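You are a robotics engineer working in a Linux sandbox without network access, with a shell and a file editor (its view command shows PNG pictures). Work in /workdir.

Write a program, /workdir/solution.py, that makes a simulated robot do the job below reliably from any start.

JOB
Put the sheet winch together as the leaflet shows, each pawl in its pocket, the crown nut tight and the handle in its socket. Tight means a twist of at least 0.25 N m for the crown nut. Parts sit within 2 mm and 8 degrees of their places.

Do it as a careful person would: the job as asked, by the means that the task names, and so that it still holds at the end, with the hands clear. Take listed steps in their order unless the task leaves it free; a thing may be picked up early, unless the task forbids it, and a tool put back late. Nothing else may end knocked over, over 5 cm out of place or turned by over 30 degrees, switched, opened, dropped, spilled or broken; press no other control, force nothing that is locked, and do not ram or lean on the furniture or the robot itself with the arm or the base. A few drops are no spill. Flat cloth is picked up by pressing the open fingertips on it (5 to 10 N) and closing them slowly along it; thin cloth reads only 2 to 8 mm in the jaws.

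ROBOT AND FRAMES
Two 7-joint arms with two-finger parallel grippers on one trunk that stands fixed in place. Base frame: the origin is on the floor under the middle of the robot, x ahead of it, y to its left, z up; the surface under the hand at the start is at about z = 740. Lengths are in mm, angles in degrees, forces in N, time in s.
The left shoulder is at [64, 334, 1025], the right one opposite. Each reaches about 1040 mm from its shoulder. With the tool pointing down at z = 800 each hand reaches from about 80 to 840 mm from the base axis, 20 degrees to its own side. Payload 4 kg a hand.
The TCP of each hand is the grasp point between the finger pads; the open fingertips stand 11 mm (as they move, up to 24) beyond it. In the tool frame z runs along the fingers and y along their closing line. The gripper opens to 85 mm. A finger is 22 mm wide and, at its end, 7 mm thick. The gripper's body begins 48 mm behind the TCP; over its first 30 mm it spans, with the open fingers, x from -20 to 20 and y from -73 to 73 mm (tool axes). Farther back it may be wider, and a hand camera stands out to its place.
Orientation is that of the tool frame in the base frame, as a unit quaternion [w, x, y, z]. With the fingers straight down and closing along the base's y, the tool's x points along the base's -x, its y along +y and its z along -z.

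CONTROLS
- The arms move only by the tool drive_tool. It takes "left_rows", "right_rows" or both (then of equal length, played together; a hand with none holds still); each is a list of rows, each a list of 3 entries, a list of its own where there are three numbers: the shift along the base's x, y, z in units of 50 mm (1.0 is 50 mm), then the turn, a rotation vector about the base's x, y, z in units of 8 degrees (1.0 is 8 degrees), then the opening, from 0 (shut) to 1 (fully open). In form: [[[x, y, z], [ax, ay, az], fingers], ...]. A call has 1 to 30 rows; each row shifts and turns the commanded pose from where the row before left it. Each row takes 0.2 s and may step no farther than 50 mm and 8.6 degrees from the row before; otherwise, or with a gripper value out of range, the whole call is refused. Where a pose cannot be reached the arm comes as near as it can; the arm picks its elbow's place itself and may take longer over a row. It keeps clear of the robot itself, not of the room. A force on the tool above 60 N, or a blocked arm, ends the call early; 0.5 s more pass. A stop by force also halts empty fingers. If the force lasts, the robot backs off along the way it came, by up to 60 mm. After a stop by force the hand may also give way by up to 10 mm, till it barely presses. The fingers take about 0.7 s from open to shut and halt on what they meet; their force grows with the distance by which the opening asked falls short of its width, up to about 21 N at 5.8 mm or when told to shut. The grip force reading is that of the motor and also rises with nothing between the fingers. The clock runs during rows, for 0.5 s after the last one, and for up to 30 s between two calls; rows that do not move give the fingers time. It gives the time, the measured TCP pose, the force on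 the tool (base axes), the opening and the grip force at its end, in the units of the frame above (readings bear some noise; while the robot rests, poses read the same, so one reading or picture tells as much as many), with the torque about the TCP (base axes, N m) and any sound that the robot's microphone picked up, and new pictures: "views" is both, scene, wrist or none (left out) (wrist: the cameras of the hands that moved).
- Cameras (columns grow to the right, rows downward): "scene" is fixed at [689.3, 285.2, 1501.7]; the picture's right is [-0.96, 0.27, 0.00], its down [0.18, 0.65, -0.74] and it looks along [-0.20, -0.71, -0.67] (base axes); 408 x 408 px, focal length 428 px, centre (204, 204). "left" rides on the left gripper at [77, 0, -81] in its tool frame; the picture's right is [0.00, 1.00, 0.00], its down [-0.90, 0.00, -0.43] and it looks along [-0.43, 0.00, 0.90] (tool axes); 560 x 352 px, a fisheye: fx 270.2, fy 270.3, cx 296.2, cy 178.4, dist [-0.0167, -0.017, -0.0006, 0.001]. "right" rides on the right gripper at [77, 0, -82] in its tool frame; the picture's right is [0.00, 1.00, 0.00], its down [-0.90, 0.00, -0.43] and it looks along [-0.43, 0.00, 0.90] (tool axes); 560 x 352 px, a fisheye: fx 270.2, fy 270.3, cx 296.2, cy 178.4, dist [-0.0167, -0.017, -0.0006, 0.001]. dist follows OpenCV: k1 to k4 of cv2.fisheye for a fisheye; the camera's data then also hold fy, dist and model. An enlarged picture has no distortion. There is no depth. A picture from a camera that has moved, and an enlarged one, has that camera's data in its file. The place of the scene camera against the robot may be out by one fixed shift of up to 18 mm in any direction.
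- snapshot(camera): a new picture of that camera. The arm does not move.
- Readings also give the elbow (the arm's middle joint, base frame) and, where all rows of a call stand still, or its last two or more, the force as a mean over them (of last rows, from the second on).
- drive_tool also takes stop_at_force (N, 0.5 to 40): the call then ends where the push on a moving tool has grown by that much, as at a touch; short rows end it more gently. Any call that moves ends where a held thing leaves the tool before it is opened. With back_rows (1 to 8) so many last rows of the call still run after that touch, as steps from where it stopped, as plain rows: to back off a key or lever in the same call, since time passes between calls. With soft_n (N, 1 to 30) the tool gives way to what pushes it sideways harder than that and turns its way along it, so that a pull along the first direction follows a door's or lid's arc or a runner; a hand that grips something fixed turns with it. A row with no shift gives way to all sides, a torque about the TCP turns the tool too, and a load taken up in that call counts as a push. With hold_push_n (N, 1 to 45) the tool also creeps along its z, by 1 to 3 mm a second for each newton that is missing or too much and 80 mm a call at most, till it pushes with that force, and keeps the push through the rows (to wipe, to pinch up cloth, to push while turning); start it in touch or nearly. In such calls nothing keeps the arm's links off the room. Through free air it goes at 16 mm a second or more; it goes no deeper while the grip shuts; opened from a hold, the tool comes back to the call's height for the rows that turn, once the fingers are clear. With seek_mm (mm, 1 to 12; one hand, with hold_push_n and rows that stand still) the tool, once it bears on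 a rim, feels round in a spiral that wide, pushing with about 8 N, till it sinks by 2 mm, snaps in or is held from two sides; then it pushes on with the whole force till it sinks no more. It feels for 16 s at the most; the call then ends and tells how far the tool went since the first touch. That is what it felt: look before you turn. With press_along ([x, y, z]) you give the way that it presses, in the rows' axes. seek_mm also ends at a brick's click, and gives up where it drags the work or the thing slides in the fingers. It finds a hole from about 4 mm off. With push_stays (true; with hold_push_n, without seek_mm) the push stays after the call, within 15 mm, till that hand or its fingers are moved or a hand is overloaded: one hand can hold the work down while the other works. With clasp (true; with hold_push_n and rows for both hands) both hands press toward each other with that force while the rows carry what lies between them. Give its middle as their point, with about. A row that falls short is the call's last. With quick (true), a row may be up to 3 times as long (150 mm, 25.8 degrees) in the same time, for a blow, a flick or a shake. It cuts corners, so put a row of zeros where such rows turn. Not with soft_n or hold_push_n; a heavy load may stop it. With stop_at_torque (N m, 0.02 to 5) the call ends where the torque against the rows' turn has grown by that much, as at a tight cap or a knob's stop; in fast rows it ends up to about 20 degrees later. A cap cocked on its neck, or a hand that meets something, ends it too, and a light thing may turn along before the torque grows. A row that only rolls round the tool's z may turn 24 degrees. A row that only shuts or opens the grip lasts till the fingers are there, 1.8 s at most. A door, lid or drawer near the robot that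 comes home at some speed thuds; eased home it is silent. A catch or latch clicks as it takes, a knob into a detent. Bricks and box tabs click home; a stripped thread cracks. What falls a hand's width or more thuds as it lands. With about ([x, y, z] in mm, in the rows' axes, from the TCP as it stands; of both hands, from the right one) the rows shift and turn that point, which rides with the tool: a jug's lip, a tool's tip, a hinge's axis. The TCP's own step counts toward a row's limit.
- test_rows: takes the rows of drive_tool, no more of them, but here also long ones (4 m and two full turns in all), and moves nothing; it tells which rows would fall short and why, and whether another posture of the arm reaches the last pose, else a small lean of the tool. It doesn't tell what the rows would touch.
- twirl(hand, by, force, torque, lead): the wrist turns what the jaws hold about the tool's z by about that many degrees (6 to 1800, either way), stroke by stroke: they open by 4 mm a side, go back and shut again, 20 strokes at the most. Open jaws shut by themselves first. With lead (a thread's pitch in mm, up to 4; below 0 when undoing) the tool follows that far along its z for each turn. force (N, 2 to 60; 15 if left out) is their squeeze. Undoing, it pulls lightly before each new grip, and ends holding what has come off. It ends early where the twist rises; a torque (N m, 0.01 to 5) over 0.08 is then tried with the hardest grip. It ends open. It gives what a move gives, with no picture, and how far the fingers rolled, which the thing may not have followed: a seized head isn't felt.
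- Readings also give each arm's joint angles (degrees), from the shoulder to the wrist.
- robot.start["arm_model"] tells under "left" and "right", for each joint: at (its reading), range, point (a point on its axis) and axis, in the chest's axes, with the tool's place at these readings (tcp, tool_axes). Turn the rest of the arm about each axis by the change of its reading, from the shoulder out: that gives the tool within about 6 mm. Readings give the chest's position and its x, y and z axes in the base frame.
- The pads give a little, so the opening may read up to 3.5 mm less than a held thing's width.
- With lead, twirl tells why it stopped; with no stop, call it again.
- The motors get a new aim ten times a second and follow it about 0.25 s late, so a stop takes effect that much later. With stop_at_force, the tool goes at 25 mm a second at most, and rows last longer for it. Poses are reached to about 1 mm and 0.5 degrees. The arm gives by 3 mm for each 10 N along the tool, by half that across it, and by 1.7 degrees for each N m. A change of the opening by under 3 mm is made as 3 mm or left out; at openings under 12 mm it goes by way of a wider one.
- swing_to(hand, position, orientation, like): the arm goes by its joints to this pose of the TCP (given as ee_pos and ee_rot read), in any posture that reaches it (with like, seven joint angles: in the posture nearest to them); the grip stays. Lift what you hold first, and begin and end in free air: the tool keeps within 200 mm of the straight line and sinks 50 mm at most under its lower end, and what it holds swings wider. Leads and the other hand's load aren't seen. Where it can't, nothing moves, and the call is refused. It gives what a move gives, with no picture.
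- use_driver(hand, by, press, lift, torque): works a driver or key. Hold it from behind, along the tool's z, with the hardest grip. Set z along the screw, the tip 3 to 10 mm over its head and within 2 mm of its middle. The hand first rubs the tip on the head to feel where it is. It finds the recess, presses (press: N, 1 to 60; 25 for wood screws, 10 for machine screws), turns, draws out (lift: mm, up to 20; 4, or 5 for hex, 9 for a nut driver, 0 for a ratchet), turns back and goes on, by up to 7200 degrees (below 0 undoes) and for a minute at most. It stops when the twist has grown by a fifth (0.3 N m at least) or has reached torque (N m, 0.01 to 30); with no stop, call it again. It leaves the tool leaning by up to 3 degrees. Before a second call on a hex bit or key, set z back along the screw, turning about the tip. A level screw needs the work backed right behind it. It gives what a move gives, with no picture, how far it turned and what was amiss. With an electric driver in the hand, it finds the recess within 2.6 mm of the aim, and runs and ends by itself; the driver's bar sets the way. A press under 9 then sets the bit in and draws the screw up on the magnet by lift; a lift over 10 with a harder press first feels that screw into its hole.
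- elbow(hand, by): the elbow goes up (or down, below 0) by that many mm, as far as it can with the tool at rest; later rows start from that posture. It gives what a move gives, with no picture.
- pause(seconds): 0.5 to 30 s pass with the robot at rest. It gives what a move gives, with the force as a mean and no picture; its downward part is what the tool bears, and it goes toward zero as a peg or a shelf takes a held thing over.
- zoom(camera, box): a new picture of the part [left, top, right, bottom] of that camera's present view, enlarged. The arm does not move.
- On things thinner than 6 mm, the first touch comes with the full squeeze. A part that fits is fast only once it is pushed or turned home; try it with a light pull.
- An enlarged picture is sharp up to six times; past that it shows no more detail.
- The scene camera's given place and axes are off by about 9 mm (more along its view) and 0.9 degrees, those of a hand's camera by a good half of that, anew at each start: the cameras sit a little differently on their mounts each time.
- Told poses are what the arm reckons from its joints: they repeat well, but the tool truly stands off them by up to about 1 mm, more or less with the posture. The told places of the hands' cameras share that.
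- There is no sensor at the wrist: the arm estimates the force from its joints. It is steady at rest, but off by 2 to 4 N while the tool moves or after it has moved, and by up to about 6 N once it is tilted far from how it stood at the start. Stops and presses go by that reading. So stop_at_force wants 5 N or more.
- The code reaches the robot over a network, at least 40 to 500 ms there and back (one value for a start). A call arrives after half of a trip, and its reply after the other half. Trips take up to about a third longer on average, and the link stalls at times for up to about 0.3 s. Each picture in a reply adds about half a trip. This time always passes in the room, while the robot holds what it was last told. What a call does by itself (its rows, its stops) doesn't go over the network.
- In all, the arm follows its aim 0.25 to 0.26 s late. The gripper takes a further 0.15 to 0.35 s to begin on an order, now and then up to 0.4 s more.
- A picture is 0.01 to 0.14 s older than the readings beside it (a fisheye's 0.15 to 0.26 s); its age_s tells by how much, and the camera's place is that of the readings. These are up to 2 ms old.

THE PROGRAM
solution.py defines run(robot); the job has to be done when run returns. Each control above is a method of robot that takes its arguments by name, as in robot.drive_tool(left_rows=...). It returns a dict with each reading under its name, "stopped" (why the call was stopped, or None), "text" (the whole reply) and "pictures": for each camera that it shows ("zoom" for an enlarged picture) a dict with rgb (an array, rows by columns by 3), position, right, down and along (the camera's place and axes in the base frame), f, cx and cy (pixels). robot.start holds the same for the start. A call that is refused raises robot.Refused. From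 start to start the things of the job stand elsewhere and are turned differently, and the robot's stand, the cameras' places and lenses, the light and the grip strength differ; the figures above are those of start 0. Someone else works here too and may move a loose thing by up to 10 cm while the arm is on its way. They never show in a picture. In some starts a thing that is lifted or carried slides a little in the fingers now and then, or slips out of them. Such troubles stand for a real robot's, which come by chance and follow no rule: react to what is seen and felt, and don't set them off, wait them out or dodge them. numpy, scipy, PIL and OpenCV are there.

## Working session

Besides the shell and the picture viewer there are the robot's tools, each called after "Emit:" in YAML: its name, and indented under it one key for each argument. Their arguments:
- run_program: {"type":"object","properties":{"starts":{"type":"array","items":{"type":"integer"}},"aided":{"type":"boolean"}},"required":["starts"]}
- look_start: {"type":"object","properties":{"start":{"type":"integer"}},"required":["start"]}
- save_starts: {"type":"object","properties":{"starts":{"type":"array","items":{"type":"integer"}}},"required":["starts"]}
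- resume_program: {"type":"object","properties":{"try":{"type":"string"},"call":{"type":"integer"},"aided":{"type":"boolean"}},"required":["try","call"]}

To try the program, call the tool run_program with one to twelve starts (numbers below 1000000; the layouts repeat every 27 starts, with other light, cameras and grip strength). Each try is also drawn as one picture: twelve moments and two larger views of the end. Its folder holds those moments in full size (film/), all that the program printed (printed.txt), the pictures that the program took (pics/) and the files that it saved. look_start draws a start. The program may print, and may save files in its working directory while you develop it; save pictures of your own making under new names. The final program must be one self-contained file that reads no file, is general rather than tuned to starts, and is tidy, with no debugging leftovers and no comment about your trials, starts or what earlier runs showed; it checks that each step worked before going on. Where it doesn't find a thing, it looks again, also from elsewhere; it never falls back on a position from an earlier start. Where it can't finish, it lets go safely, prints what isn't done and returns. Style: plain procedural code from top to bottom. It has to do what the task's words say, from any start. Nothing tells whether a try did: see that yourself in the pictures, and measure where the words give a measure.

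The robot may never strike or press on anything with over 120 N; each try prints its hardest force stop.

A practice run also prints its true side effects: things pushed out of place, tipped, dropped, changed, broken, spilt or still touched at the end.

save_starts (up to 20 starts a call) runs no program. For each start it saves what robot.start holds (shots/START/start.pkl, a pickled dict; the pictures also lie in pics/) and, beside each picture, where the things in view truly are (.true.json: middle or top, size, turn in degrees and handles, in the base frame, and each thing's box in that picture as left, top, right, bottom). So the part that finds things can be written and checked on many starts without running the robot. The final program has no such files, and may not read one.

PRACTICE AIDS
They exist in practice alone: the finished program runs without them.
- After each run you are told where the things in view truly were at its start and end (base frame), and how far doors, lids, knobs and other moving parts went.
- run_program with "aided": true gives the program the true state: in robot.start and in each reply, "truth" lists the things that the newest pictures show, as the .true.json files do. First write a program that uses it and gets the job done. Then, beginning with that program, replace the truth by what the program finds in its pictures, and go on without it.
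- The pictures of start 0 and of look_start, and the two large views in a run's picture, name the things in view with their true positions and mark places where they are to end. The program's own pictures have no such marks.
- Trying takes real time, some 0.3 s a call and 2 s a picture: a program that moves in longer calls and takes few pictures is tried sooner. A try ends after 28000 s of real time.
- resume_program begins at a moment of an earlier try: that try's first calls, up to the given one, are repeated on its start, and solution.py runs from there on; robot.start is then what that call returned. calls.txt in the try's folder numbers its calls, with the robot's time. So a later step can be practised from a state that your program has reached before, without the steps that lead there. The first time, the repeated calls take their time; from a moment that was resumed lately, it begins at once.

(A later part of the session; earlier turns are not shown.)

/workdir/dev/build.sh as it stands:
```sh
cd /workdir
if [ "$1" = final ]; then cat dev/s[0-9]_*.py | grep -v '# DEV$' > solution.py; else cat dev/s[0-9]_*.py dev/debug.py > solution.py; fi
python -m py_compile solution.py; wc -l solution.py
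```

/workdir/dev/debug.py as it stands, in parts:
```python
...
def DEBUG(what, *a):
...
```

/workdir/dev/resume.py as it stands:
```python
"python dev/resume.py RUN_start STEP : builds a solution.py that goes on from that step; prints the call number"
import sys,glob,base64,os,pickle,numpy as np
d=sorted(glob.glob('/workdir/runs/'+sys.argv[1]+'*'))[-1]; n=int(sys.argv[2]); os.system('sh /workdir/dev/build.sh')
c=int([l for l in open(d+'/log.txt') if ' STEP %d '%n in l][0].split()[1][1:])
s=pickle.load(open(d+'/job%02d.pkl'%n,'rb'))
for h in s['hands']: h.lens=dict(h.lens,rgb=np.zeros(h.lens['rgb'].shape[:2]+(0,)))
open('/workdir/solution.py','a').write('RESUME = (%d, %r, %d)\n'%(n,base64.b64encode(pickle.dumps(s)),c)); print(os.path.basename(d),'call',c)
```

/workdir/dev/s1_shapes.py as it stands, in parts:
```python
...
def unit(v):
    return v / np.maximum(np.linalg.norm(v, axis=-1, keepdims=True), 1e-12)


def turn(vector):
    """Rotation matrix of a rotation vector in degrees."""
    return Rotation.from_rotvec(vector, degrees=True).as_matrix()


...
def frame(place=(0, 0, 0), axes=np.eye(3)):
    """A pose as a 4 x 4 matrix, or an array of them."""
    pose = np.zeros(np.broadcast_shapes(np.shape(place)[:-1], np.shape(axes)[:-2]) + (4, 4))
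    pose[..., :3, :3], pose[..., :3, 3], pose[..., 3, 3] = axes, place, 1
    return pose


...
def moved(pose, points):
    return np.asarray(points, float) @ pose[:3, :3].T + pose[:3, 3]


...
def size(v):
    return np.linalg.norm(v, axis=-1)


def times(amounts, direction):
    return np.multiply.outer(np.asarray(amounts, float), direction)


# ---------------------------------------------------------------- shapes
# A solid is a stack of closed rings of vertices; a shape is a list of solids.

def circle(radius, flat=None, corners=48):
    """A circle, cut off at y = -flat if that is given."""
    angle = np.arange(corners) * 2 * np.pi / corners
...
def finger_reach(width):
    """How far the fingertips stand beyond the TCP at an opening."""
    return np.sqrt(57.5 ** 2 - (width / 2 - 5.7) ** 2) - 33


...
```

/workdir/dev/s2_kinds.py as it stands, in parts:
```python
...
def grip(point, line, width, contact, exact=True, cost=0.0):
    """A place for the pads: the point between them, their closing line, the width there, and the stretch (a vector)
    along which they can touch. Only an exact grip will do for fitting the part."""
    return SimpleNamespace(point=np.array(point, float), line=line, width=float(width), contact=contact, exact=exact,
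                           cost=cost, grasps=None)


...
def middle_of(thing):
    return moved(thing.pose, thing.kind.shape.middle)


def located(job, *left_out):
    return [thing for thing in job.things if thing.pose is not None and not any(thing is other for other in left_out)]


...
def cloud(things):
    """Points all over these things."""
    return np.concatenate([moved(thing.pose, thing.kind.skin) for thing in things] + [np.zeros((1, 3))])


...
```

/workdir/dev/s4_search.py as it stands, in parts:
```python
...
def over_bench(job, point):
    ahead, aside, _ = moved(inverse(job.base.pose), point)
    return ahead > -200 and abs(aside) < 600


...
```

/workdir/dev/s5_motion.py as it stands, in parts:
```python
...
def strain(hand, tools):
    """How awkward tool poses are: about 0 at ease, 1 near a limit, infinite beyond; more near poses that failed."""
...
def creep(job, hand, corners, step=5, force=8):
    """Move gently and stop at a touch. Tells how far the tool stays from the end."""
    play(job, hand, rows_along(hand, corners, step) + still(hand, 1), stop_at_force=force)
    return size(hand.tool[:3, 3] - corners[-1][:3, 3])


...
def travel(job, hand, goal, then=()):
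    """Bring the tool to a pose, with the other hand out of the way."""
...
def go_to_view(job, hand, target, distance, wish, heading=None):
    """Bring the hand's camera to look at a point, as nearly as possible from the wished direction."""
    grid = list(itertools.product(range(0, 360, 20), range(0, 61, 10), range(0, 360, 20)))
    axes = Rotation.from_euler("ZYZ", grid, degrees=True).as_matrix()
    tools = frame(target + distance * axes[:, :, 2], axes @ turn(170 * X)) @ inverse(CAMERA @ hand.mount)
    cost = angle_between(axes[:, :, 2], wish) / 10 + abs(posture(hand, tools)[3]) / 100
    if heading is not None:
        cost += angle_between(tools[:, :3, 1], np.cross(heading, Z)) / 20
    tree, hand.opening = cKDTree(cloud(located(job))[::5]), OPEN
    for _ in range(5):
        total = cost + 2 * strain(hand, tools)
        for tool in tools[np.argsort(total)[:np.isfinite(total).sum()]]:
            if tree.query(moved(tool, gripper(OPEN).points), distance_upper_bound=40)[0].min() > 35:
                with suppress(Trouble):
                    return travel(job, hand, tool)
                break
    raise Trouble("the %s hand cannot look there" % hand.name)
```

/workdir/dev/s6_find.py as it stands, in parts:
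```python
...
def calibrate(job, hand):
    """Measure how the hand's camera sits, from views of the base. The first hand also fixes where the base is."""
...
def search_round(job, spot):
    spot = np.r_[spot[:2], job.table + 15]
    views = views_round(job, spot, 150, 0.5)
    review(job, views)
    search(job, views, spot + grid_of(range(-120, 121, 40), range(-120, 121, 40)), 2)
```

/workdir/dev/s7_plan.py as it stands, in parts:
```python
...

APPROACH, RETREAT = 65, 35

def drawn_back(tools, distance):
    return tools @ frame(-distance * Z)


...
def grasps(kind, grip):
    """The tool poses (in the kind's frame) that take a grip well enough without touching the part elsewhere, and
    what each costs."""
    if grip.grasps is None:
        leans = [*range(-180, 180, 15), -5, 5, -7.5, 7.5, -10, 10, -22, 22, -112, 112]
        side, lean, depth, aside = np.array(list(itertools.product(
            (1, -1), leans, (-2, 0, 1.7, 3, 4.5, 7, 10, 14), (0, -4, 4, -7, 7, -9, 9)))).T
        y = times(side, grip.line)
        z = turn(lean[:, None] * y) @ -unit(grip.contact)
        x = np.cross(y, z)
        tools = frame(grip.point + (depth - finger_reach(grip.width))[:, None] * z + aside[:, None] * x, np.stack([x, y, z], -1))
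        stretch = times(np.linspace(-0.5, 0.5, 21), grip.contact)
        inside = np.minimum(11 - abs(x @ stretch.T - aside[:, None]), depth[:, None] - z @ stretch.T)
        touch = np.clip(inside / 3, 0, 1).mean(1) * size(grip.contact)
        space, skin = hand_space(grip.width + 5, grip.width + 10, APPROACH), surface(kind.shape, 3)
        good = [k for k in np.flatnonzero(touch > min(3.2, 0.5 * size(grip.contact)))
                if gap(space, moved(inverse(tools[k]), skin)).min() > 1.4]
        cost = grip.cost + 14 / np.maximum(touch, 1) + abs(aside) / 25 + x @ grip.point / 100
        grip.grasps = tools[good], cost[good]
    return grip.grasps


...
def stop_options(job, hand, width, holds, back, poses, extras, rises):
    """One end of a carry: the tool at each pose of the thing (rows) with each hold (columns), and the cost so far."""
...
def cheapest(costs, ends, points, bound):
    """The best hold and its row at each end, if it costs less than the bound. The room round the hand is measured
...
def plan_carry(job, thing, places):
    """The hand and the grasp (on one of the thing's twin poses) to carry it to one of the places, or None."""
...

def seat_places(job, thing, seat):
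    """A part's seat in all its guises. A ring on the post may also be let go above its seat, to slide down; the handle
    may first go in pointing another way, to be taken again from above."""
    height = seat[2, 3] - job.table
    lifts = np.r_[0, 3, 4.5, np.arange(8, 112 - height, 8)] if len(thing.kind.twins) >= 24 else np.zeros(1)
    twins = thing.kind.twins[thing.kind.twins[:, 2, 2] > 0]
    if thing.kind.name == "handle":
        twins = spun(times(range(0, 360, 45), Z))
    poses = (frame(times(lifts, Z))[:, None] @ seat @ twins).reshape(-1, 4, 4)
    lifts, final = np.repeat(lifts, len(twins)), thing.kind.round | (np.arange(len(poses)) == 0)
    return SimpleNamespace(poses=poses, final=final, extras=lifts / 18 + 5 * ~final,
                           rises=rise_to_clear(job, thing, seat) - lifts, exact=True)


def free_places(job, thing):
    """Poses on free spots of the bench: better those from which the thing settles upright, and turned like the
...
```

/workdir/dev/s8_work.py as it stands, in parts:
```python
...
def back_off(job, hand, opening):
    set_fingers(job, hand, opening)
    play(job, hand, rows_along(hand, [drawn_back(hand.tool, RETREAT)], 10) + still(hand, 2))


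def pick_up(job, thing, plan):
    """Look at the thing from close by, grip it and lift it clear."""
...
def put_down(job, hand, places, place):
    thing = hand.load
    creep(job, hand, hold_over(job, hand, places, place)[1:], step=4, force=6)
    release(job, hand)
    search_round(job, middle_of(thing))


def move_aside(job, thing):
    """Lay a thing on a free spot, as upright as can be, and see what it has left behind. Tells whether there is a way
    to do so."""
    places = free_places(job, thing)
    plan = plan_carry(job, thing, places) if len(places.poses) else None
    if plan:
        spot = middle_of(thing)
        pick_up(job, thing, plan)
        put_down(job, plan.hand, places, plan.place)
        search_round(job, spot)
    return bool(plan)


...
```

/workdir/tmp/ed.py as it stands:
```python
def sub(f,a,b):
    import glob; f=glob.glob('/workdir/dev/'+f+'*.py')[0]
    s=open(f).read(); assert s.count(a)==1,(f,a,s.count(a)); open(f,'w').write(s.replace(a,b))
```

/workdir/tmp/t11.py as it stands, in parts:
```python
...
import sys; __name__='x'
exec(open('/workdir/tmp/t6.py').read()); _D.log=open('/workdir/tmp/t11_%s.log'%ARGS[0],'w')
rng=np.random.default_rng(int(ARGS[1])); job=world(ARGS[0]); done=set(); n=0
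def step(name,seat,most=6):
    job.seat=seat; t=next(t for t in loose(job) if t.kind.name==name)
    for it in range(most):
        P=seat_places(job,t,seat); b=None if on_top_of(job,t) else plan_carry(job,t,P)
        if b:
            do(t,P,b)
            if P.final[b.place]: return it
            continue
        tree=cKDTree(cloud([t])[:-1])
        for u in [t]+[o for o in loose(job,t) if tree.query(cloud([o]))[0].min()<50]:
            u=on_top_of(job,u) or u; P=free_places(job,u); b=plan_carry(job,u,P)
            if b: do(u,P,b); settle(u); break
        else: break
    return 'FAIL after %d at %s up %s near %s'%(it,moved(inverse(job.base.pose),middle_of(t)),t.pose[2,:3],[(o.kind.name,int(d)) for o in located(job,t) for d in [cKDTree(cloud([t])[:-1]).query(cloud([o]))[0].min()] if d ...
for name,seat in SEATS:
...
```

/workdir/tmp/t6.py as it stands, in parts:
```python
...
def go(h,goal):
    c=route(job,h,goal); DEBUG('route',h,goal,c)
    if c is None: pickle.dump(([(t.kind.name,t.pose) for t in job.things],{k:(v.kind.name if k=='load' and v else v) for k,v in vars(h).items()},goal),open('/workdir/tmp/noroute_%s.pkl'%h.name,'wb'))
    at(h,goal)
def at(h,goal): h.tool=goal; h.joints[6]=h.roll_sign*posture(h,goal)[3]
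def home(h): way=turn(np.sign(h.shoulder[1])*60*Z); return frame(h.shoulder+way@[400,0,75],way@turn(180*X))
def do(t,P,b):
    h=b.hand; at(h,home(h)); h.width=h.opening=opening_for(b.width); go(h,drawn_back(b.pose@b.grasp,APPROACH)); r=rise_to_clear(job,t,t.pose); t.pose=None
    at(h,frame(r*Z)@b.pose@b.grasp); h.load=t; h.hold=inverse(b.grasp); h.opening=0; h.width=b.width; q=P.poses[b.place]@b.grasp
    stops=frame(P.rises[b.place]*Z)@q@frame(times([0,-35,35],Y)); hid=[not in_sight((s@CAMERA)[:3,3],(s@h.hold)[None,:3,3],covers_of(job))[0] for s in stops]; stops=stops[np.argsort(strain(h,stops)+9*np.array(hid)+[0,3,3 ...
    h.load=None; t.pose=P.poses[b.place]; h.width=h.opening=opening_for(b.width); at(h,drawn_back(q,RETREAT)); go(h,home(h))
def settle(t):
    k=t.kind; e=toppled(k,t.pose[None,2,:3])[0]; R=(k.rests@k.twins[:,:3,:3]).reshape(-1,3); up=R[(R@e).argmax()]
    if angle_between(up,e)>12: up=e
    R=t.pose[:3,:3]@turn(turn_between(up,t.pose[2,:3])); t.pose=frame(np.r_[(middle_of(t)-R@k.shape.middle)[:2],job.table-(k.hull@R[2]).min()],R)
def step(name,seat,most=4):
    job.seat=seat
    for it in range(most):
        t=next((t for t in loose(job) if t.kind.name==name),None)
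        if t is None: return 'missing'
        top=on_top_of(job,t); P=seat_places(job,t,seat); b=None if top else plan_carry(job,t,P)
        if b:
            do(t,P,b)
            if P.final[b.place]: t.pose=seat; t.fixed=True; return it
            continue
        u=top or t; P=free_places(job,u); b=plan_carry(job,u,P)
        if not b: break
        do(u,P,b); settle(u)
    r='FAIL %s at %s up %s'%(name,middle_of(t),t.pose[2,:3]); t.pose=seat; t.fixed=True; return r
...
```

View /workdir/tmp/m.png

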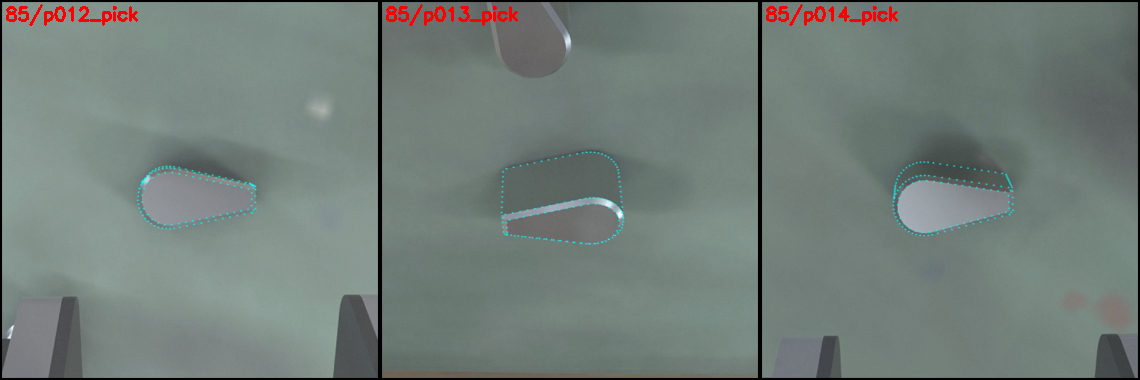

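```bash
cd /workdir; export OMP_NUM_THREADS=1; cat > tmp/e.py <<'E'
exec(open('/workdir/tmp/ed.py').read())
sub('s7','''        inside = np.minimum(11 - abs(x @ stretch.T - aside[:, None]), depth[:, None] - z @ stretch.T)
        touch = np.clip(inside / 3, 0, 1).mean(1) * size(grip.contact)
''','''        inside = (11 - abs(x @ stretch.T - aside[:, None])) / 5, (depth[:, None] - z @ stretch.T) / 3
        touch = np.clip(inside, 0, 1).prod(0).mean(1) * size(grip.contact)
''')
sub('s7','''def seat_places(''','''def plan_push(job, thing):
    """The hand and the pose of its shut fingers from which to push a thing into the open, and the way; or None."""
    own, others, middle = cloud([thing])[:-1], cloud(located(job, thing)), moved(thing.pose, thing.kind.weight)
    floor, others = max(own[:, 2].min(), job.table), others[size(others - middle) < 400]
    tree, ways = cKDTree(others[others[:, 2] > floor + 2]), turn(times(range(0, 360, 20), Z)) @ X
    rooms = tree.query(own + times([12, 25, PUSH], ways)[:, :, None], distance_upper_bound=40)[0].min(2, initial=40)
    merits = rooms[-1] - 20 * ways @ unit(middle * [1, 1, 0]) + job.chance.uniform(0, 8, len(ways))
    axes = attitudes(30, 15, 45) @ turn(180 * X)
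    holds = drawn_back(frame(times(abs(axes[:, 2, :2]) @ [11, 8], Z), axes), finger_reach(0))
    for way, room in zip(ways[np.argsort(-merits)], rooms.min(0)[np.argsort(-merits)]):
        lane = own[abs((own - middle) @ np.cross(Z, way)) < 8]
        tips = np.array([np.r_[(middle + (((lane[lane[:, 2] > z] - middle) @ way).min() - behind) * way)[:2], z]
                         for z in floor + np.array([1.5, 4, 9, 14, 20, 30]) if z < lane[:, 2].max() - 1 for behind in (14, 22)])
        if room < 1.5 or not len(tips) or not over_bench(job, middle + 2 * PUSH * way):
            continue
        for hand in sorted(job.hands, key=lambda hand: size(hand.shoulder - middle)):
            end = stop_options(job, hand, 0, holds, RETREAT, frame(tips), (tips[:, 2] - floor) / 10, 0)
            found = cheapest(np.zeros(len(holds)), [end], np.vstack([own, *others - times([0, 20, PUSH], way)[:, None]]), np.inf)
            if found:
                return SimpleNamespace(hand=hand, tool=end.tools[found[2][0], found[1]], shift=frame(PUSH * way))
    return None


def seat_places(''')
sub('s7','APPROACH, RETREAT = 65, 35','APPROACH, RETREAT, PUSH = 65, 35, 45')
sub('s1','''def times(amounts, direction):
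    return np.multiply.outer(np.asarray(amounts, float), direction)
''','''def times(amounts, direction):
    return np.multiply.outer(np.asarray(amounts, float), direction)


def attitudes(step, lean_step, most_lean):
    """Axes that lean all ways, at all rolls."""
    grid = itertools.product(range(0, 360, step), range(0, most_lean + 1, lean_step), range(0, 360, step))
    return Rotation.from_euler("ZYZ", list(grid), degrees=True).as_matrix()
''')
sub('s1','def attitudes(','def leaning_axes('); sub('s7','attitudes(30, 15, 45)','leaning_axes(30, 15, 45)')
sub('s5','''    grid = list(itertools.product(range(0, 360, 20), range(0, 61, 10), range(0, 360, 20)))
    axes = Rotation.from_euler("ZYZ", grid, degrees=True).as_matrix()
''','''    axes = leaning_axes(20, 10, 60)
''')
sub('s8','''def move_aside(job, thing):
    """Lay a thing on a free spot, as upright as can be, and see what it has left behind. Tells whether there is a way
    to do so."""
    places = free_places(job, thing)
    plan = plan_carry(job, thing, places) if len(places.poses) else None
    if plan:
        spot = middle_of(thing)
        pick_up(job, thing, plan)
        put_down(job, plan.hand, places, plan.place)
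        search_round(job, spot)
    return bool(plan)
''','''def push(job, thing, plan):
    hand, end = plan.hand, plan.shift @ plan.tool
    DEBUG("PUSH", thing.kind.name, hand.name, plan.tool[:3, 3], plan.tool[:3, 2], plan.shift[:3, 3])  # DEV
    calibrate(job, hand)
    hand.opening = 0
    travel(job, hand, drawn_back(plan.tool, RETREAT), [plan.tool, end])
    if creep(job, hand, [plan.tool]) > 3 or creep(job, hand, [end], force=10) > 20:
        hand.shunned.append(plan.tool)
    else:
        thing.pose = plan.shift @ thing.pose
    back_off(job, hand, 0)


def move_aside(job, thing):
    """Lay a thing on a free spot, as upright as can be, or else push it; then see what it has left behind.
    Tells whether there is a way to do so."""
    places, spot = free_places(job, thing), middle_of(thing)
    if plan := len(places.poses) and plan_carry(job, thing, places):
        pick_up(job, thing, plan)
        put_down(job, plan.hand, places, plan.place)
    elif plan := plan_push(job, thing):
        push(job, thing, plan)
    else:
        return False
    search_round(job, spot)
    return True
''')
E
python tmp/e.py; python - <<'E'
for f,old,new in (('tmp/t6.py',"""        if not b: break
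        do(u,P,b); settle(u)""","""        if b: do(u,P,b); settle(u)
        elif not shove(u): break"""),('tmp/t6.py',"def step(name,seat,most=4):","""def shove(u):
    b=plan_push(job,u)
    if b: DEBUG('PUSH',u.kind.name,b.hand.name,b.tool[:3,3],b.tool[:3,2],b.shift[:3,3]); h=b.hand; at(h,home(h)); h.width=h.opening=0; go(h,drawn_back(b.tool,RETREAT)); u.pose=frame(.8*b.shift[:3,3])@u.pose
    return b
def step(name,seat,most=4):"""),('tmp/t11.py',"            if b: do(u,P,b); settle(u); break\n","            if b: do(u,P,b); settle(u); break\n            if shove(u): break\n")):
    s=open(f).read(); assert old in s; open(f,'w').write(s.replace(old,new))
E
(python tmp/t6.py 025_start101 025_start85 022_start96 > tmp/o1.txt 2>&1 &  python tmp/t6.py 025_start93 022_start99 022_start97 > tmp/o2.txt 2>&1; wait); cat tmp/o1.txt tmp/o2.txt | grep -E "WORLD|=>|PUSH|ROUTE|washer|Error|line" | sed 's/  */ /g' | cut -c1-110
```

```text
WORLD 025_start101
 => pawl 1
 16 c0 t0 plan thrust washer left cost 7.78 w 51.0 lean 45 44 hold [ 4. 0. 18.] at [753.9 338. 775.4] to [650.
 37 c0 t0 plan nylon washer left cost 6.67 w 48.0 lean 5 5 hold [ 0. 0. 18.5] at [759.3 245.9 777.7] to [650.8
 42 c0 t0 PUSH feeder arm left [784.2 178.9 785.6] [-0. -0.5 -0.9] [ 34.5 -28.9 0. ]
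 => feeder arm 1
WORLD 025_start85
 63 c0 t0 plan thrust washer left cost 7.69 w 51.0 lean 44 45 hold [ 4. 0. 16.5] at [754.5 278.8 774.3] to [64
 81 c0 t0 plan nylon washer left cost 7.33 w 48.0 lean 8 7 hold [-4. 0. 18.5] at [759.7 195. 777.4] to [648.7 
WORLD 022_start96
 => pawl missing
 97 c0 t0 plan thrust washer right cost 7.23 w 51.0 lean 44 44 hold [ 4. 0. 16.5] at [750. 227.1 774.5] to [ 6
 117 c0 t0 plan nylon washer left cost 9.01 w 48.0 lean 20 14 hold [-7. 0. 18.5] at [758.7 140.1 777.6] to [ 6
 => handle 2
WORLD 025_start93
 => pawl 1
 18 c0 t0 plan thrust washer left cost 7.9 w 51.0 lean 44 44 hold [ 4. 0. 18.] at [751.4 322.6 774.3] to [649.
 42 c0 t0 plan nylon washer left cost 6.69 w 48.0 lean 5 4 hold [ 0. 0. 18.5] at [763.1 239.5 777.1] to [649.5
WORLD 022_start99
 67 c0 t0 plan thrust washer right cost 8.09 w 51.0 lean 30 29 hold [-4. 0. 16.5] at [ 873.3 -335.8 773.2] to 
 86 c0 t0 plan nylon washer right cost 7.49 w 48.0 lean 9 10 hold [-4. 0. 18.5] at [ 818.6 -397.5 775.9] to [ 
WORLD 022_start97
 => pawl 1
 => pawl 1
 110 c0 t0 plan thrust washer right cost 7.82 w 51.0 lean 44 44 hold [ 4. 0. 16.5] at [755.8 269.2 774.4] to [
 130 c0 t0 plan nylon washer left cost 7.35 w 48.0 lean 8 7 hold [-4. 0. 18.5] at [760.4 194.8 778.8] to [649.
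```

```bash
cd /workdir; export OMP_NUM_THREADS=1; python - <<'E'
exec(open('/workdir/tmp/ed.py').read())
sub('s7','aside[:, None])) / 5, (depth','aside[:, None])) / 6, (depth')
E
(python tmp/t6.py 022_start96 > tmp/o1.txt 2>&1;  python tmp/t11.py 025_start101 3 > tmp/o3.txt 2>&1) & python tmp/t11.py 025_start85 4 > tmp/o2.txt 2>&1; wait; grep -E "plan|=>" tmp/o1.txt | sed 's/  */ /g' | cut -d' ' -f5- | cut -c1-80; cat tmp/o2.txt tmp/o3.txt; grep -c -E "PUSH" tmp/t11_025*.log;  grep -c -E "ROUTE" tmp/t11_025*.log
```

```text
plan pawl right cost 5.09 w 23.0 lean 0 0 hold [ 4. 0. 24.2] at [541. 2.4 771.9]
plan pawl right cost 4.76 w 23.0 lean 0 0 hold [ 4. 0. 24.2] at [ 485.3 -150.3 7
plan pawl right cost 4.54 w 23.0 lean 0 0 hold [ 4. 0. 24.2] at [471.5 39.7 771.

plan spindle right cost 2.0 w 20.0 lean 7 7 hold [-4.9 0. 57. ] at [ 765.7 -280.
plan thrust washer right cost 7.25 w 51.0 lean 44 44 hold [ 4. 0. 16.5] at [750.
plan roller bearing right cost 3.88 w 41.0 lean 44 44 hold [ 7. 0. 19.6] at [484
plan bearing spacer left cost 7.0 w 39.0 lean 15 14 hold [-4. 0. 21.1] at [651.1
plan roller bearing right cost 3.74 w 41.0 lean 9 9 hold [ 0. 0. 19.6] at [741. 
plan drum right cost 2.16 w 58.0 lean 30 29 hold [ 7.5 0. 22.6] at [529.5 268.7 
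plan wide-bore jaw right cost 3.06 w 52.0 lean 0 0 hold [ 0. 0. 18.8] at [ 611.9
plan stripper ring right cost 4.26 w 59.6 lean 0 0 hold [ 0. 0. 16.2] at [ 489.8
plan crown jaw right cost 3.2 w 50.0 lean 0 0 hold [ 0. 0. 20.7] at [ 608.7 -278
plan nylon washer left cost 8.89 w 48.0 lean 15 10 hold [ 0. 0. 18.5] at [753.7 
plan feeder arm right cost 3.89 w 18.0 lean 12 9 hold [24.4 0. 34.2] at [638.4 3
plan crown nut right cost 4.05 w 44.6 lean 4 4 hold [-4. -0. 19.1] at [ 757.8 -1
plan handle right cost 9.03 w 11.0 lean 3 89 hold [ 3.3 -26.5 17.5] at [540.4 99
plan handle right cost 0.96 w 24.88 lean 0 0 hold [ 3.3 0. -16.4] at [ 570.5 -12

85 pawl [ 1.  -0.2 -0. ] 0 4
85 pawl [ 1.  -0.2 -0. ] 1 3
85 pawl [-0. -1. -0.] 1 FAIL after 1 at [ 151.7 -151.9   11.5] up [ 0. -1. -0.] near [('racks', 2)]
85 nylon washer [-0. -0.  1.] 0 FAIL after 5 at [159.5 -60.8   1.9] up [-0. -0.  1.] near []
cases 76
01 nylon washer [-0. -0.  1.] 1 FAIL after 0 at [ 253.7 -102.4    1.9] up [-0.  0.  1.] near [('leaflet', 1)]
01 feeder arm [-0. -0. -1.] 1 3
cases 76
tmp/t11_025_start101.log:6
tmp/t11_025_start85.log:10
tmp/t11_025_start101.log:0
tmp/t11_025_start85.log:2
```

```bash
cd /workdir; grep -A24 -m1 "CASE nylon" tmp/t11_025_start85.log | sed 's/  */ /g' | cut -d' ' -f5- | grep -v "NO PLAN" | cut -c1-130; grep -B1 ROUTE tmp/t11_025_start85.log | sed 's/  */ /g' | cut -c1-150
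```

```text
CASE nylon washer [-0. -0. 1.]
PUSH nylon washer right [ 802.8 -377.7 767.4] [ 0.3 -0. -1. ] [ 7.8 44.3 0. ]
PUSH nylon washer right [ 801.2 -335.3 767.8] [ 0.1 0.2 -1. ] [22.5 39. 0. ]
PUSH nylon washer right [ 827. -311.1 767.4] [ 0.3 -0. -1. ] [ 7.8 44.3 0. ]
PUSH nylon washer right [ 833.3 -275.6 767.4] [ 0.3 -0. -1. ] [ 7.8 44.3 0. ]
PUSH nylon washer right [ 866.3 -228.7 767.7] [ 0.4 -0.3 -0.9] [-22.5 39. 0. ]
PUSH nylon washer right [ 858.9 -193.3 767.7] [ 0.5 -0. -0.9] [-34.5 28.9 0. ]
CASE nylon washer [-0. -0. 1.]
plan nylon washer right cost 10.37 w 48.0 lean 0 0 hold [ 0. 0. 19.8] at [585.4 111.2 761.4] to [648.7 -79.8 865.2] [ 0. -0. 1.]
CASE nylon washer [-1. 0.2 -0. ]
plan nylon washer right cost 11.07 w 48.0 lean 15 89 hold [ 7. 0. 18.5] at [ 605.7 -297.6 781.5] to [648.7 -79.8 865.2] [0. 0. 1.]
CASE nylon washer [-1. 0.2 -0. ]
plan nylon washer left cost 11.3 w 48.0 lean 15 89 hold [ 7. 0. 18.5] at [700.4 291.8 781.5] to [648.7 -79.8 865.2] [-0. 0. 1.]
 74 c0 t0 ASIDE spindle right cost 33.65 w 20.0 lean 59 39 hold [28.5 0. 3.9] at [ 473.1 -234.5 765.5] to [522. 181.5 746.5] [-1. 0.2 0.1]
 116 c0 t0 NO ROUTE right [ 473.1 -234.5 788.8] [587.5 161.3 802.6] [ 0.6 0.1 -0.8]
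--
 307 c0 t0 plan handle right cost 8.94 w 11.0 lean 61 89 hold [ 1.6 26.5 36.5] at [827. -58.8 768.6] to [648.7 -79.8 907.7] [ 0. -0. 1.]
 346 c0 t0 NO ROUTE right [827. -58.8 811.8] [ 631.9 -186.9 941.2] [ 0.5 0.9 -0. ]
```

```bash
cd /workdir; python dev/resume.py 025_start101 14
```

```text
1873 solution.py
025_start101 call 409
```

Emit:
resume_program:
  try: "025_start101"
  call: 409

```text
start 101: the program ran to its end; ended at 1225 s after 148 calls; force stops 0; side effects: none; picture: runs/026_start101/film.png
truly, at the start (base frame, mm): pawl middle [561.0, 62.0, 747.0], turned 57.0 degrees; pawl middle [480.0, -187.0, 747.0], turned -125.0 degrees; pawl middle [576.0, 127.0, 747.0], turned -154.0 degrees; pawl middle [728.0, 59.0, 747.0], turned 100.0 degrees; winch spindle middle [770.0, -180.0, 796.0], turned -90.0 degrees; thrust washer middle [760.0, 330.0, 759.0], turned -90.0 degrees; roller bearing middle [805.0, 31.0, 751.0], turned 20.0 degrees; bearing spacer middle [614.0, 186.0, 745.0], turned 87.0 degrees; roller bearing middle [499.0, 27.0, 751.0], turned 39.0 degrees; winch drum middle [556.0, 313.0, 768.0], turned -34.0 degrees; wide-bore jaw middle [668.0, -367.0, 748.0], turned 130.0 degrees; stripper ring middle [548.0, -258.0, 745.0], turned 43.0 degrees; crown jaw middle [535.0, -73.0, 747.0], turned 92.0 degrees; nylon washer middle [760.0, 245.0, 759.0], turned -90.0 degrees; feeder arm middle [809.0, 143.0, 745.0], turned -4.0 degrees; winch handle middle [601.0, -181.0, 781.0], turned -46.0 degrees
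truly, at the end (base frame, mm): pawl middle [627.0, -54.0, 776.0], turned -134.0 degrees; pawl middle [626.0, -7.0, 776.0], turned 135.0 degrees; pawl middle [675.0, -53.0, 776.0], turned -45.0 degrees; pawl middle [674.0, -6.0, 776.0], turned 44.0 degrees; winch spindle middle [650.0, -30.0, 860.0], turned -38.0 degrees; thrust washer middle [650.0, -30.0, 783.0], turned 134.0 degrees; roller bearing middle [650.0, -30.0, 828.0], turned 103.0 degrees; bearing spacer middle [650.0, -30.0, 812.0], turned 91.0 degrees; roller bearing middle [650.0, -30.0, 796.0], turned -135.0 degrees; winch drum middle [649.0, -30.0, 802.0], turned 115.0 degrees; wide-bore jaw middle [649.0, -30.0, 839.0], turned 164.0 degrees; stripper ring middle [649.0, -30.0, 841.0], turned 33.0 degrees; crown jaw middle [650.0, -30.0, 854.0], turned 138.0 degrees; nylon washer middle [650.0, -30.0, 863.0], turned -107.0 degrees; feeder arm middle [638.0, -30.0, 857.0], turned -91.0 degrees; winch handle middle [650.0, -107.0, 937.0], turned -90.0 degrees
Trying again: the left hand cannot get there
Trying again: the left hand cannot get there
Trying again: the left hand cannot get there
Trying again: the left hand cannot get there
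The winch is together.
```

```bash
cd /workdir; grep -v -E "review [^f]|align|slid|lowered" runs/026_start101/log.txt | sed -n '1,/STEP 15/p' | sed 's/  */ /g; s/\[ /[/g; s/^ //' | cut -d' ' -f2,4- | cut -c1-260
```

```text
c409 STEP 14 feeder arm 118
c409 NO PLAN feeder arm True
c409 NO PLAN feeder arm False
c409 PUSH feeder arm left [784.3 178.9 785.7] [-0. -0.5 -0.9] [34.5 -28.9 0. ]
c410 call test_rows None left hand would fall short: row 21, 22 (row 21: joint 4 at its end (1 is at the shoulder); short by 20.0 mm and 0.0 degrees; no clear posture reaches the last pose from here; it does with the tool turned by [0.0, -13.0, 7.0] degrees ab
c410 PRINT Trying again: the left hand cannot get there
c410 NO PLAN feeder arm True
c410 NO PLAN feeder arm False
c410 PUSH feeder arm left [784.3 178.9 785.7] [-0. -0.5 -0.9] [34.5 -28.9 0. ]
c411 call test_rows None left hand would fall short: row 21, 22 (row 21: joint 4 at its end (1 is at the shoulder); short by 20.0 mm and 0.0 degrees; no clear posture reaches the last pose from here; it does with the tool turned by [0.0, -13.0, 7.0] degrees ab
c411 PRINT Trying again: the left hand cannot get there
c446 call swing_to None
c478 review feeder arm [810.3 144.2 745.9] up [-0.4 0. 0.9] 0.42 0
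c478 NO PLAN feeder arm True
c478 NO PLAN feeder arm False
c478 PUSH feeder arm left [784.1 179.1 785.7] [-0. -0.5 -0.9] [34.5 -28.9 0. ]
c481 call test_rows None left hand would fall short: row 27, 28 (row 27: joint 4 at its end (1 is at the shoulder); short by 18.0 mm and 0.0 degrees; no clear posture reaches the last pose from here; it does with the tool turned by [0.0, -13.0, 8.0] degrees ab
c481 PRINT Trying again: the left hand cannot get there
c481 NO PLAN feeder arm True
c481 NO PLAN feeder arm False
c481 PUSH feeder arm left [784.1 179.1 785.7] [-0. -0.5 -0.9] [34.5 -28.9 0. ]
c482 call test_rows None left hand would fall short: row 27, 28 (row 27: joint 4 at its end (1 is at the shoulder); short by 18.0 mm and 0.0 degrees; no clear posture reaches the last pose from here; it does with the tool turned by [0.0, -13.0, 8.0] degrees ab
c482 PRINT Trying again: the left hand cannot get there
c482 NO PLAN feeder arm True
c482 NO PLAN feeder arm False
c482 PUSH feeder arm left [773.2 114.7 786.2] [0.2 0.1 -1. ] [34.5 28.9 0. ]
c497 review feeder arm [844.7 176.2 745.8] up [-0.4 0. 0.9] 0.03 0
c497 found feeder arm [828.8 147.9 745.9] up [-0.4 0. 0.9] 0.48 0
c497 plan feeder arm left cost 11.09 w 46.0 lean 17 10 hold [-17.2 8.9 31.5] at [827.1 174. 772.1] to [650.8 -29.1 866.2] [0. 0. 1.]
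c500 v001 pick feeder arm 0.6 [0.3 0.2 -0.7] [-0. -0.3 0.1]
c502 grip 44.8 46.0 [0.6 -0.3 0.5]
c506 v002 held feeder arm 0.65 [-0.7 -0.2 -0.5] [0.4 -0.1 -0.1]
c509 v003 held feeder arm 0.55 [0.3 -0.1 -0. ] [-0.2 -0.1 -0.1]
c512 v004 seat feeder arm 0.71 [1. 0.3 -0.7] [1.3 -5.1 -0.3]
c512 STEP 15 crown nut 352
```

```bash
cd /workdir; export OMP_NUM_THREADS=1; python - <<'E'
exec(open('/workdir/tmp/ed.py').read())
sub('s7','''            found = cheapest(np.zeros(len(holds)), [end], np.vstack([own, *others - times([0, 20, PUSH], way)[:, None]]), np.inf)
''','''            found = cheapest(strain(hand, frame(PUSH * way) @ end.tools[0]), [end], points, np.inf)
''')
sub('s7','''            continue
        for hand in sorted(job.hands, key=lambda hand: size(hand.shoulder - middle)):''','''            continue
        points = np.vstack([own, *others - times([0, 20, PUSH], way)[:, None]])
        for hand in sorted(job.hands, key=lambda hand: size(hand.shoulder - middle)):''')
sub('s7','rooms[-1] - 20 * ways','rooms[-1] - 50 * ways')
E
python tmp/t6.py 025_start101 | grep -E "feeder|ROUTE" | cut -c1-150; sh dev/build.sh
```

```text
  37 c0 t0 NO PLAN feeder arm True
  39 c0 t0 NO PLAN feeder arm False
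  39 c0 t0 PUSH feeder arm left [778.1 190.3 781.6] [ 0.3 -0.  -1. ] [ 22.5 -39.    0. ]
  39 c0 t0 plan feeder arm left cost 8.12 w 46.0 lean 17 22 hold [-19.3   8.9  29.2] at [829.9 136.2 773.2] to [650.8 -29.1 866.2] [0. 0. 1.]
  => feeder arm 1
1874 solution.py
```

Emit:
run_program:
  starts: [103,104,105,106,107,128]

```text
start 103: the program ran to its end; ended at 1379 s after 591 calls; force stops 0; side effects: none; picture: runs/027_start103/film.png
truly, at the start (base frame, mm): pawl middle [512.0, 130.0, 747.0], turned 115.0 degrees; pawl middle [497.0, 277.0, 747.0], turned -9.0 degrees; pawl middle [649.0, 108.0, 747.0], turned -114.0 degrees; pawl middle [724.0, 390.0, 747.0], turned 93.0 degrees; winch spindle middle [770.0, -180.0, 796.0], turned -90.0 degrees; thrust washer middle [760.0, 330.0, 759.0], turned -90.0 degrees; roller bearing middle [588.0, -170.0, 751.0], turned 107.0 degrees; bearing spacer middle [972.0, 184.0, 745.0], turned -165.0 degrees; roller bearing middle [775.0, 29.0, 751.0], turned -2.0 degrees; winch drum middle [610.0, 251.0, 768.0], turned 170.0 degrees; wide-bore jaw middle [767.0, -63.0, 748.0], turned 9.0 degrees; stripper ring middle [563.0, -374.0, 745.0], turned 4.0 degrees; crown jaw middle [694.0, -177.0, 747.0], turned 1.0 degrees; nylon washer middle [760.0, 245.0, 759.0], turned -90.0 degrees; feeder arm middle [688.0, 127.0, 757.0], turned -163.0 degrees; winch handle middle [768.0, -274.0, 758.0], turned -133.0 degrees
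truly, at the end (base frame, mm): pawl middle [674.0, -54.0, 776.0], turned -45.0 degrees; pawl middle [625.0, -7.0, 776.0], turned 135.0 degrees; pawl middle [673.0, -6.0, 776.0], turned 45.0 degrees; winch spindle middle [650.0, -30.0, 860.0], turned -86.0 degrees; thrust washer middle [650.0, -30.0, 783.0], turned -142.0 degrees; roller bearing middle [650.0, -31.0, 828.0], turned 62.0 degrees; bearing spacer middle [650.0, -30.0, 812.0], turned 124.0 degrees; roller bearing middle [650.0, -30.0, 796.0], turned -32.0 degrees; winch drum middle [649.0, -31.0, 802.0], turned 174.0 degrees; wide-bore jaw middle [650.0, -31.0, 839.0], turned -15.0 degrees; stripper ring middle [650.0, -31.0, 841.0], turned -7.0 degrees; crown jaw middle [650.0, -30.0, 854.0], turned 86.0 degrees; nylon washer middle [650.0, -30.0, 863.0], turned -109.0 degrees; feeder arm middle [638.0, -30.0, 857.0], turned -90.0 degrees; winch handle middle [650.0, -108.0, 937.0], turned -90.0 degrees; crown nut middle [650.0, -30.0, 880.0], turned 12.0 degrees
Trying again: the roller bearing slipped out of the fingers
Trying again: the handle is not in its seat
The winch is together.

start 104: the program ran to its end; ended at 1216 s after 556 calls; force stops 0; side effects: none; picture: runs/027_start104/film.png
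truly, at the start (base frame, mm): pawl middle [619.0, 111.0, 747.0], turned -17.0 degrees; pawl middle [739.0, -44.0, 747.0], turned 28.0 degrees; pawl middle [608.0, -137.0, 747.0], turned -79.0 degrees; pawl middle [494.0, 120.0, 747.0], turned -179.0 degrees; winch spindle middle [770.0, -180.0, 796.0], turned -90.0 degrees; thrust washer middle [760.0, 330.0, 759.0], turned -90.0 degrees; roller bearing middle [703.0, 90.0, 751.0], turned -154.0 degrees; bearing spacer middle [810.0, 68.0, 745.0], turned -42.0 degrees; roller bearing middle [514.0, -29.0, 751.0], turned 52.0 degrees; winch drum middle [580.0, 319.0, 768.0], turned 109.0 degrees; wide-bore jaw middle [487.0, -160.0, 748.0], turned 22.0 degrees; stripper ring middle [505.0, -278.0, 745.0], turned -144.0 degrees; crown jaw middle [672.0, -262.0, 747.0], turned -63.0 degrees; nylon washer middle [760.0, 245.0, 759.0], turned -90.0 degrees; feeder arm middle [898.0, 245.0, 745.0], turned -24.0 degrees; winch handle middle [838.0, -67.0, 781.0], turned -80.0 degrees
truly, at the end (base frame, mm): pawl middle [674.0, -6.0, 776.0], turned 45.0 degrees; pawl middle [675.0, -53.0, 776.0], turned -45.0 degrees; pawl middle [626.0, -7.0, 776.0], turned 134.0 degrees; winch spindle middle [650.0, -30.0, 860.0], turned -57.0 degrees; thrust washer middle [650.0, -30.0, 783.0], turned 138.0 degrees; roller bearing middle [650.0, -30.0, 796.0], turned -36.0 degrees; bearing spacer middle [650.0, -30.0, 812.0], turned 42.0 degrees; roller bearing middle [650.0, -30.0, 828.0], turned 16.0 degrees; winch drum middle [650.0, -29.0, 802.0], turned 140.0 degrees; wide-bore jaw middle [650.0, -30.0, 839.0], turned 112.0 degrees; stripper ring middle [651.0, -30.0, 841.0], turned -54.0 degrees; crown jaw middle [650.0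, -30.0, 854.0], turned -74.0 degrees; nylon washer middle [650.0, -30.0, 863.0], turned -125.0 degrees; feeder arm middle [638.0, -30.0, 857.0], turned -90.0 degrees; winch handle middle [650.0, -108.0, 937.0], turned -90.0 degrees; crown nut middle [650.0, -30.0, 880.0], turned 20.0 degrees
The winch is together.

start 105: the program ran to its end; ended at 1219 s after 516 calls; force stops 0; side effects: none; picture: runs/027_start105/film.png
truly, at the start (base frame, mm): pawl middle [462.0, -236.0, 747.0], turned -140.0 degrees; pawl middle [625.0, -22.0, 747.0], turned -7.0 degrees; pawl middle [869.0, 72.0, 747.0], turned -39.0 degrees; pawl middle [634.0, 49.0, 747.0], turned -40.0 degrees; winch spindle middle [770.0, -280.0, 796.0], turned -90.0 degrees; thrust washer middle [758.0, 230.0, 759.0], turned -88.0 degrees; roller bearing middle [519.0, 106.0, 751.0], turned 81.0 degrees; bearing spacer middle [837.0, 170.0, 745.0], turned 86.0 degrees; roller bearing middle [767.0, -177.0, 751.0], turned 31.0 degrees; winch drum middle [572.0, 304.0, 768.0], turned -92.0 degrees; wide-bore jaw middle [520.0, -152.0, 748.0], turned -53.0 degrees; stripper ring middle [703.0, -465.0, 745.0], turned -110.0 degrees; crown jaw middle [676.0, -242.0, 747.0], turned 105.0 degrees; nylon washer middle [760.0, 145.0, 759.0], turned -90.0 degrees; feeder arm middle [730.0, 76.0, 760.0], turned -109.0 degrees; winch handle middle [633.0, -395.0, 781.0], turned 2.0 degrees
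truly, at the end (base frame, mm): pawl middle [626.0, -107.0, 776.0], turned 135.0 degrees; pawl middle [673.0, -106.0, 776.0], turned 45.0 degrees; pawl middle [627.0, -154.0, 776.0], turned -135.0 degrees; pawl middle [674.0, -154.0, 776.0], turned -46.0 degrees; winch spindle middle [650.0, -130.0, 860.0], turned -39.0 degrees; thrust washer middle [649.0, -130.0, 783.0], turned -1.0 degrees; roller bearing middle [650.0, -130.0, 828.0], turned 46.0 degrees; bearing spacer middle [650.0, -130.0, 812.0], turned 51.0 degrees; roller bearing middle [650.0, -130.0, 796.0], turned -75.0 degrees; winch drum middle [650.0, -131.0, 802.0], turned -15.0 degrees; wide-bore jaw middle [650.0, -130.0, 839.0], turned -111.0 degrees; stripper ring middle [650.0, -130.0, 841.0], turned -112.0 degrees; crown jaw middle [650.0, -130.0, 854.0], turned 140.0 degrees; nylon washer middle [650.0, -130.0, 863.0], turned 18.0 degrees; feeder arm middle [638.0, -130.0, 857.0], turned -90.0 degrees; winch handle middle [652.0, -208.0, 937.0], turned -88.0 degrees
Trying again: the thrust washer slipped out of the fingers
The winch is together.

start 106: the program ran to its end; ended at 1423 s after 644 calls; force stops 0; side effects: none; picture: runs/027_start106/film.png
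truly, at the start (base frame, mm): pawl middle [548.0, 132.0, 747.0], turned -42.0 degrees; pawl middle [662.0, 132.0, 747.0], turned 83.0 degrees; pawl middle [701.0, 367.0, 747.0], turned 58.0 degrees; pawl middle [489.0, 233.0, 747.0], turned -9.0 degrees; winch spindle middle [770.0, -180.0, 796.0], turned -90.0 degrees; thrust washer middle [765.0, 328.0, 759.0], turned -92.0 degrees; roller bearing middle [592.0, 65.0, 751.0], turned 25.0 degrees; bearing spacer middle [476.0, 56.0, 745.0], turned -93.0 degrees; roller bearing middle [845.0, 412.0, 751.0], turned 130.0 degrees; winch drum middle [627.0, 257.0, 768.0], turned -109.0 degrees; wide-bore jaw middle [503.0, -83.0, 748.0], turned -68.0 degrees; stripper ring middle [581.0, -367.0, 745.0], turned -88.0 degrees; crown jaw middle [647.0, -171.0, 747.0], turned 12.0 degrees; nylon washer middle [760.0, 245.0, 759.0], turned -90.0 degrees; feeder arm middle [604.0, 403.0, 745.0], turned 17.0 degrees; winch handle middle [710.0, -251.0, 796.0], turned -1.0 degrees
truly, at the end (base frame, mm): pawl middle [674.0, -53.0, 776.0], turned -45.0 degrees; pawl middle [673.0, -6.0, 776.0], turned 46.0 degrees; pawl middle [626.0, -7.0, 776.0], turned 135.0 degrees; winch spindle middle [650.0, -30.0, 860.0], turned -70.0 degrees; thrust washer middle [650.0, -30.0, 783.0], turned -141.0 degrees; roller bearing middle [650.0, -30.0, 796.0], turned 27.0 degrees; bearing spacer middle [650.0, -30.0, 812.0], turned -140.0 degrees; winch drum middle [650.0, -30.0, 802.0], turned 67.0 degrees; wide-bore jaw middle [650.0, -30.0, 839.0], turned -136.0 degrees; stripper ring middle [650.0, -30.0, 841.0], turned -5.0 degrees; crown jaw middle [650.0, -30.0, 854.0], turned 125.0 degrees; nylon washer middle [650.0, -30.0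, 863.0], turned -123.0 degrees; feeder arm middle [638.0, -30.0, 857.0], turned -90.0 degrees; winch handle middle [650.0, -108.0, 937.0], turned -90.0 degrees; crown nut middle [650.0, -30.0, 880.0], turned 101.0 degrees
Trying again: the pawl was not gripped
Trying again: the pawl slipped out of the fingers
Trying again: the crown nut slipped out of the fingers
Trying again: the handle is not in its seat
The winch is together.

start 107: the program ran to its end; ended at 1248 s after 477 calls; force stops 0; side effects: none; picture: runs/027_start107/film.png
truly, at the start (base frame, mm): pawl middle [648.0, 155.0, 747.0], turned 60.0 degrees; pawl middle [463.0, 376.0, 747.0], turned -111.0 degrees; pawl middle [480.0, 115.0, 747.0], turned 2.0 degrees; pawl middle [755.0, 425.0, 747.0], turned 130.0 degrees; winch spindle middle [770.0, -180.0, 796.0], turned -90.0 degrees; thrust washer middle [760.0, 330.0, 759.0], turned -90.0 degrees; roller bearing middle [804.0, -29.0, 751.0], turned 118.0 degrees; bearing spacer middle [774.0, 56.0, 745.0], turned 106.0 degrees; roller bearing middle [475.0, 211.0, 751.0], turned -172.0 degrees; winch drum middle [581.0, 258.0, 768.0], turned -168.0 degrees; wide-bore jaw middle [572.0, 89.0, 748.0], turned 170.0 degrees; stripper ring middle [509.0, -270.0, 745.0], turned 54.0 degrees; crown jaw middle [673.0, -235.0, 747.0], turned -77.0 degrees; nylon washer middle [767.0, 235.0, 759.0], turned -90.0 degrees; feeder arm middle [881.0, 338.0, 745.0], turned 139.0 degrees; winch handle middle [577.0, -310.0, 754.0], turned -121.0 degrees
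truly, at the end (base frame, mm): pawl middle [673.0, -6.0, 776.0], turned 45.0 degrees; pawl middle [626.0, -7.0, 776.0], turned 135.0 degrees; pawl middle [674.0, -54.0, 776.0], turned -44.0 degrees; winch spindle middle [650.0, -30.0, 860.0], turned -62.0 degrees; thrust washer middle [650.0, -30.0, 783.0], turned -5.0 degrees; roller bearing middle [650.0, -30.0, 796.0], turned 80.0 degrees; roller bearing middle [649.0, -30.0, 828.0], turned -32.0 degrees; winch drum middle [650.0, -30.0, 802.0], turned -134.0 degrees; wide-bore jaw middle [649.0, -30.0, 839.0], turned -106.0 degrees; stripper ring middle [650.0, -30.0, 841.0], turned 109.0 degrees; crown jaw middle [650.0, -30.0, 854.0], turned -93.0 degrees; nylon washer middle [650.0, -30.0, 863.0], turned -87.0 degrees; feeder arm middle [638.0, -30.0, 857.0], turned -91.0 degrees; winch handle middle [651.0, -108.0, 937.0], turned -90.0 degrees; crown nut middle [650.0, -30.0, 880.0], turned -162.0 degrees
Trying again: the thrust washer slipped out of the fingers
Trying again: the nylon washer was not gripped
The winch is together.

start 128: the program ran to its end; ended at 1128 s after 508 calls; force stops 0; side effects: none; picture: runs/027_start128/film.png
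truly, at the start (base frame, mm): pawl middle [561.0, 62.0, 747.0], turned 57.0 degrees; pawl middle [480.0, -187.0, 747.0], turned -125.0 degrees; pawl middle [576.0, 127.0, 747.0], turned -154.0 degrees; pawl middle [728.0, 59.0, 747.0], turned 100.0 degrees; winch spindle middle [770.0, -180.0, 796.0], turned -90.0 degrees; thrust washer middle [760.0, 330.0, 759.0], turned -90.0 degrees; roller bearing middle [805.0, 31.0, 751.0], turned 20.0 degrees; bearing spacer middle [614.0, 186.0, 745.0], turned 87.0 degrees; roller bearing middle [499.0, 27.0, 751.0], turned 39.0 degrees; winch drum middle [556.0, 313.0, 768.0], turned -34.0 degrees; wide-bore jaw middle [668.0, -367.0, 748.0], turned 130.0 degrees; stripper ring middle [548.0, -258.0, 745.0], turned 43.0 degrees; crown jaw middle [535.0, -73.0, 747.0], turned 92.0 degrees; nylon washer middle [760.0, 245.0, 759.0], turned -90.0 degrees; feeder arm middle [809.0, 143.0, 745.0], turned -4.0 degrees; winch handle middle [601.0, -181.0, 781.0], turned -46.0 degrees
truly, at the end (base frame, mm): pawl middle [627.0, -54.0, 776.0], turned -135.0 degrees; pawl middle [626.0, -7.0, 776.0], turned 136.0 degrees; pawl middle [674.0, -53.0, 776.0], turned -45.0 degrees; winch spindle middle [650.0, -30.0, 860.0], turned -71.0 degrees; thrust washer middle [650.0, -30.0, 783.0], turned 135.0 degrees; bearing spacer middle [650.0, -30.0, 812.0], turned -15.0 degrees; roller bearing middle [650.0, -30.0, 796.0], turned -124.0 degrees; winch drum middle [650.0, -29.0, 802.0], turned 110.0 degrees; wide-bore jaw middle [650.0, -29.0, 839.0], turned -160.0 degrees; stripper ring middle [650.0, -29.0, 841.0], turned 33.0 degrees; crown jaw middle [650.0, -30.0, 854.0], turned 145.0 degrees; nylon washer middle [650.0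, -30.0, 863.0], turned -137.0 degrees; feeder arm middle [638.0, -30.0, 857.0], turned -91.0 degrees; winch handle middle [649.0, -108.0, 938.0], turned -91.0 degrees; crown nut middle [650.0, -30.0, 880.0], turned 136.0 degrees
Trying again: the pawl was not gripped
The winch is together.
```

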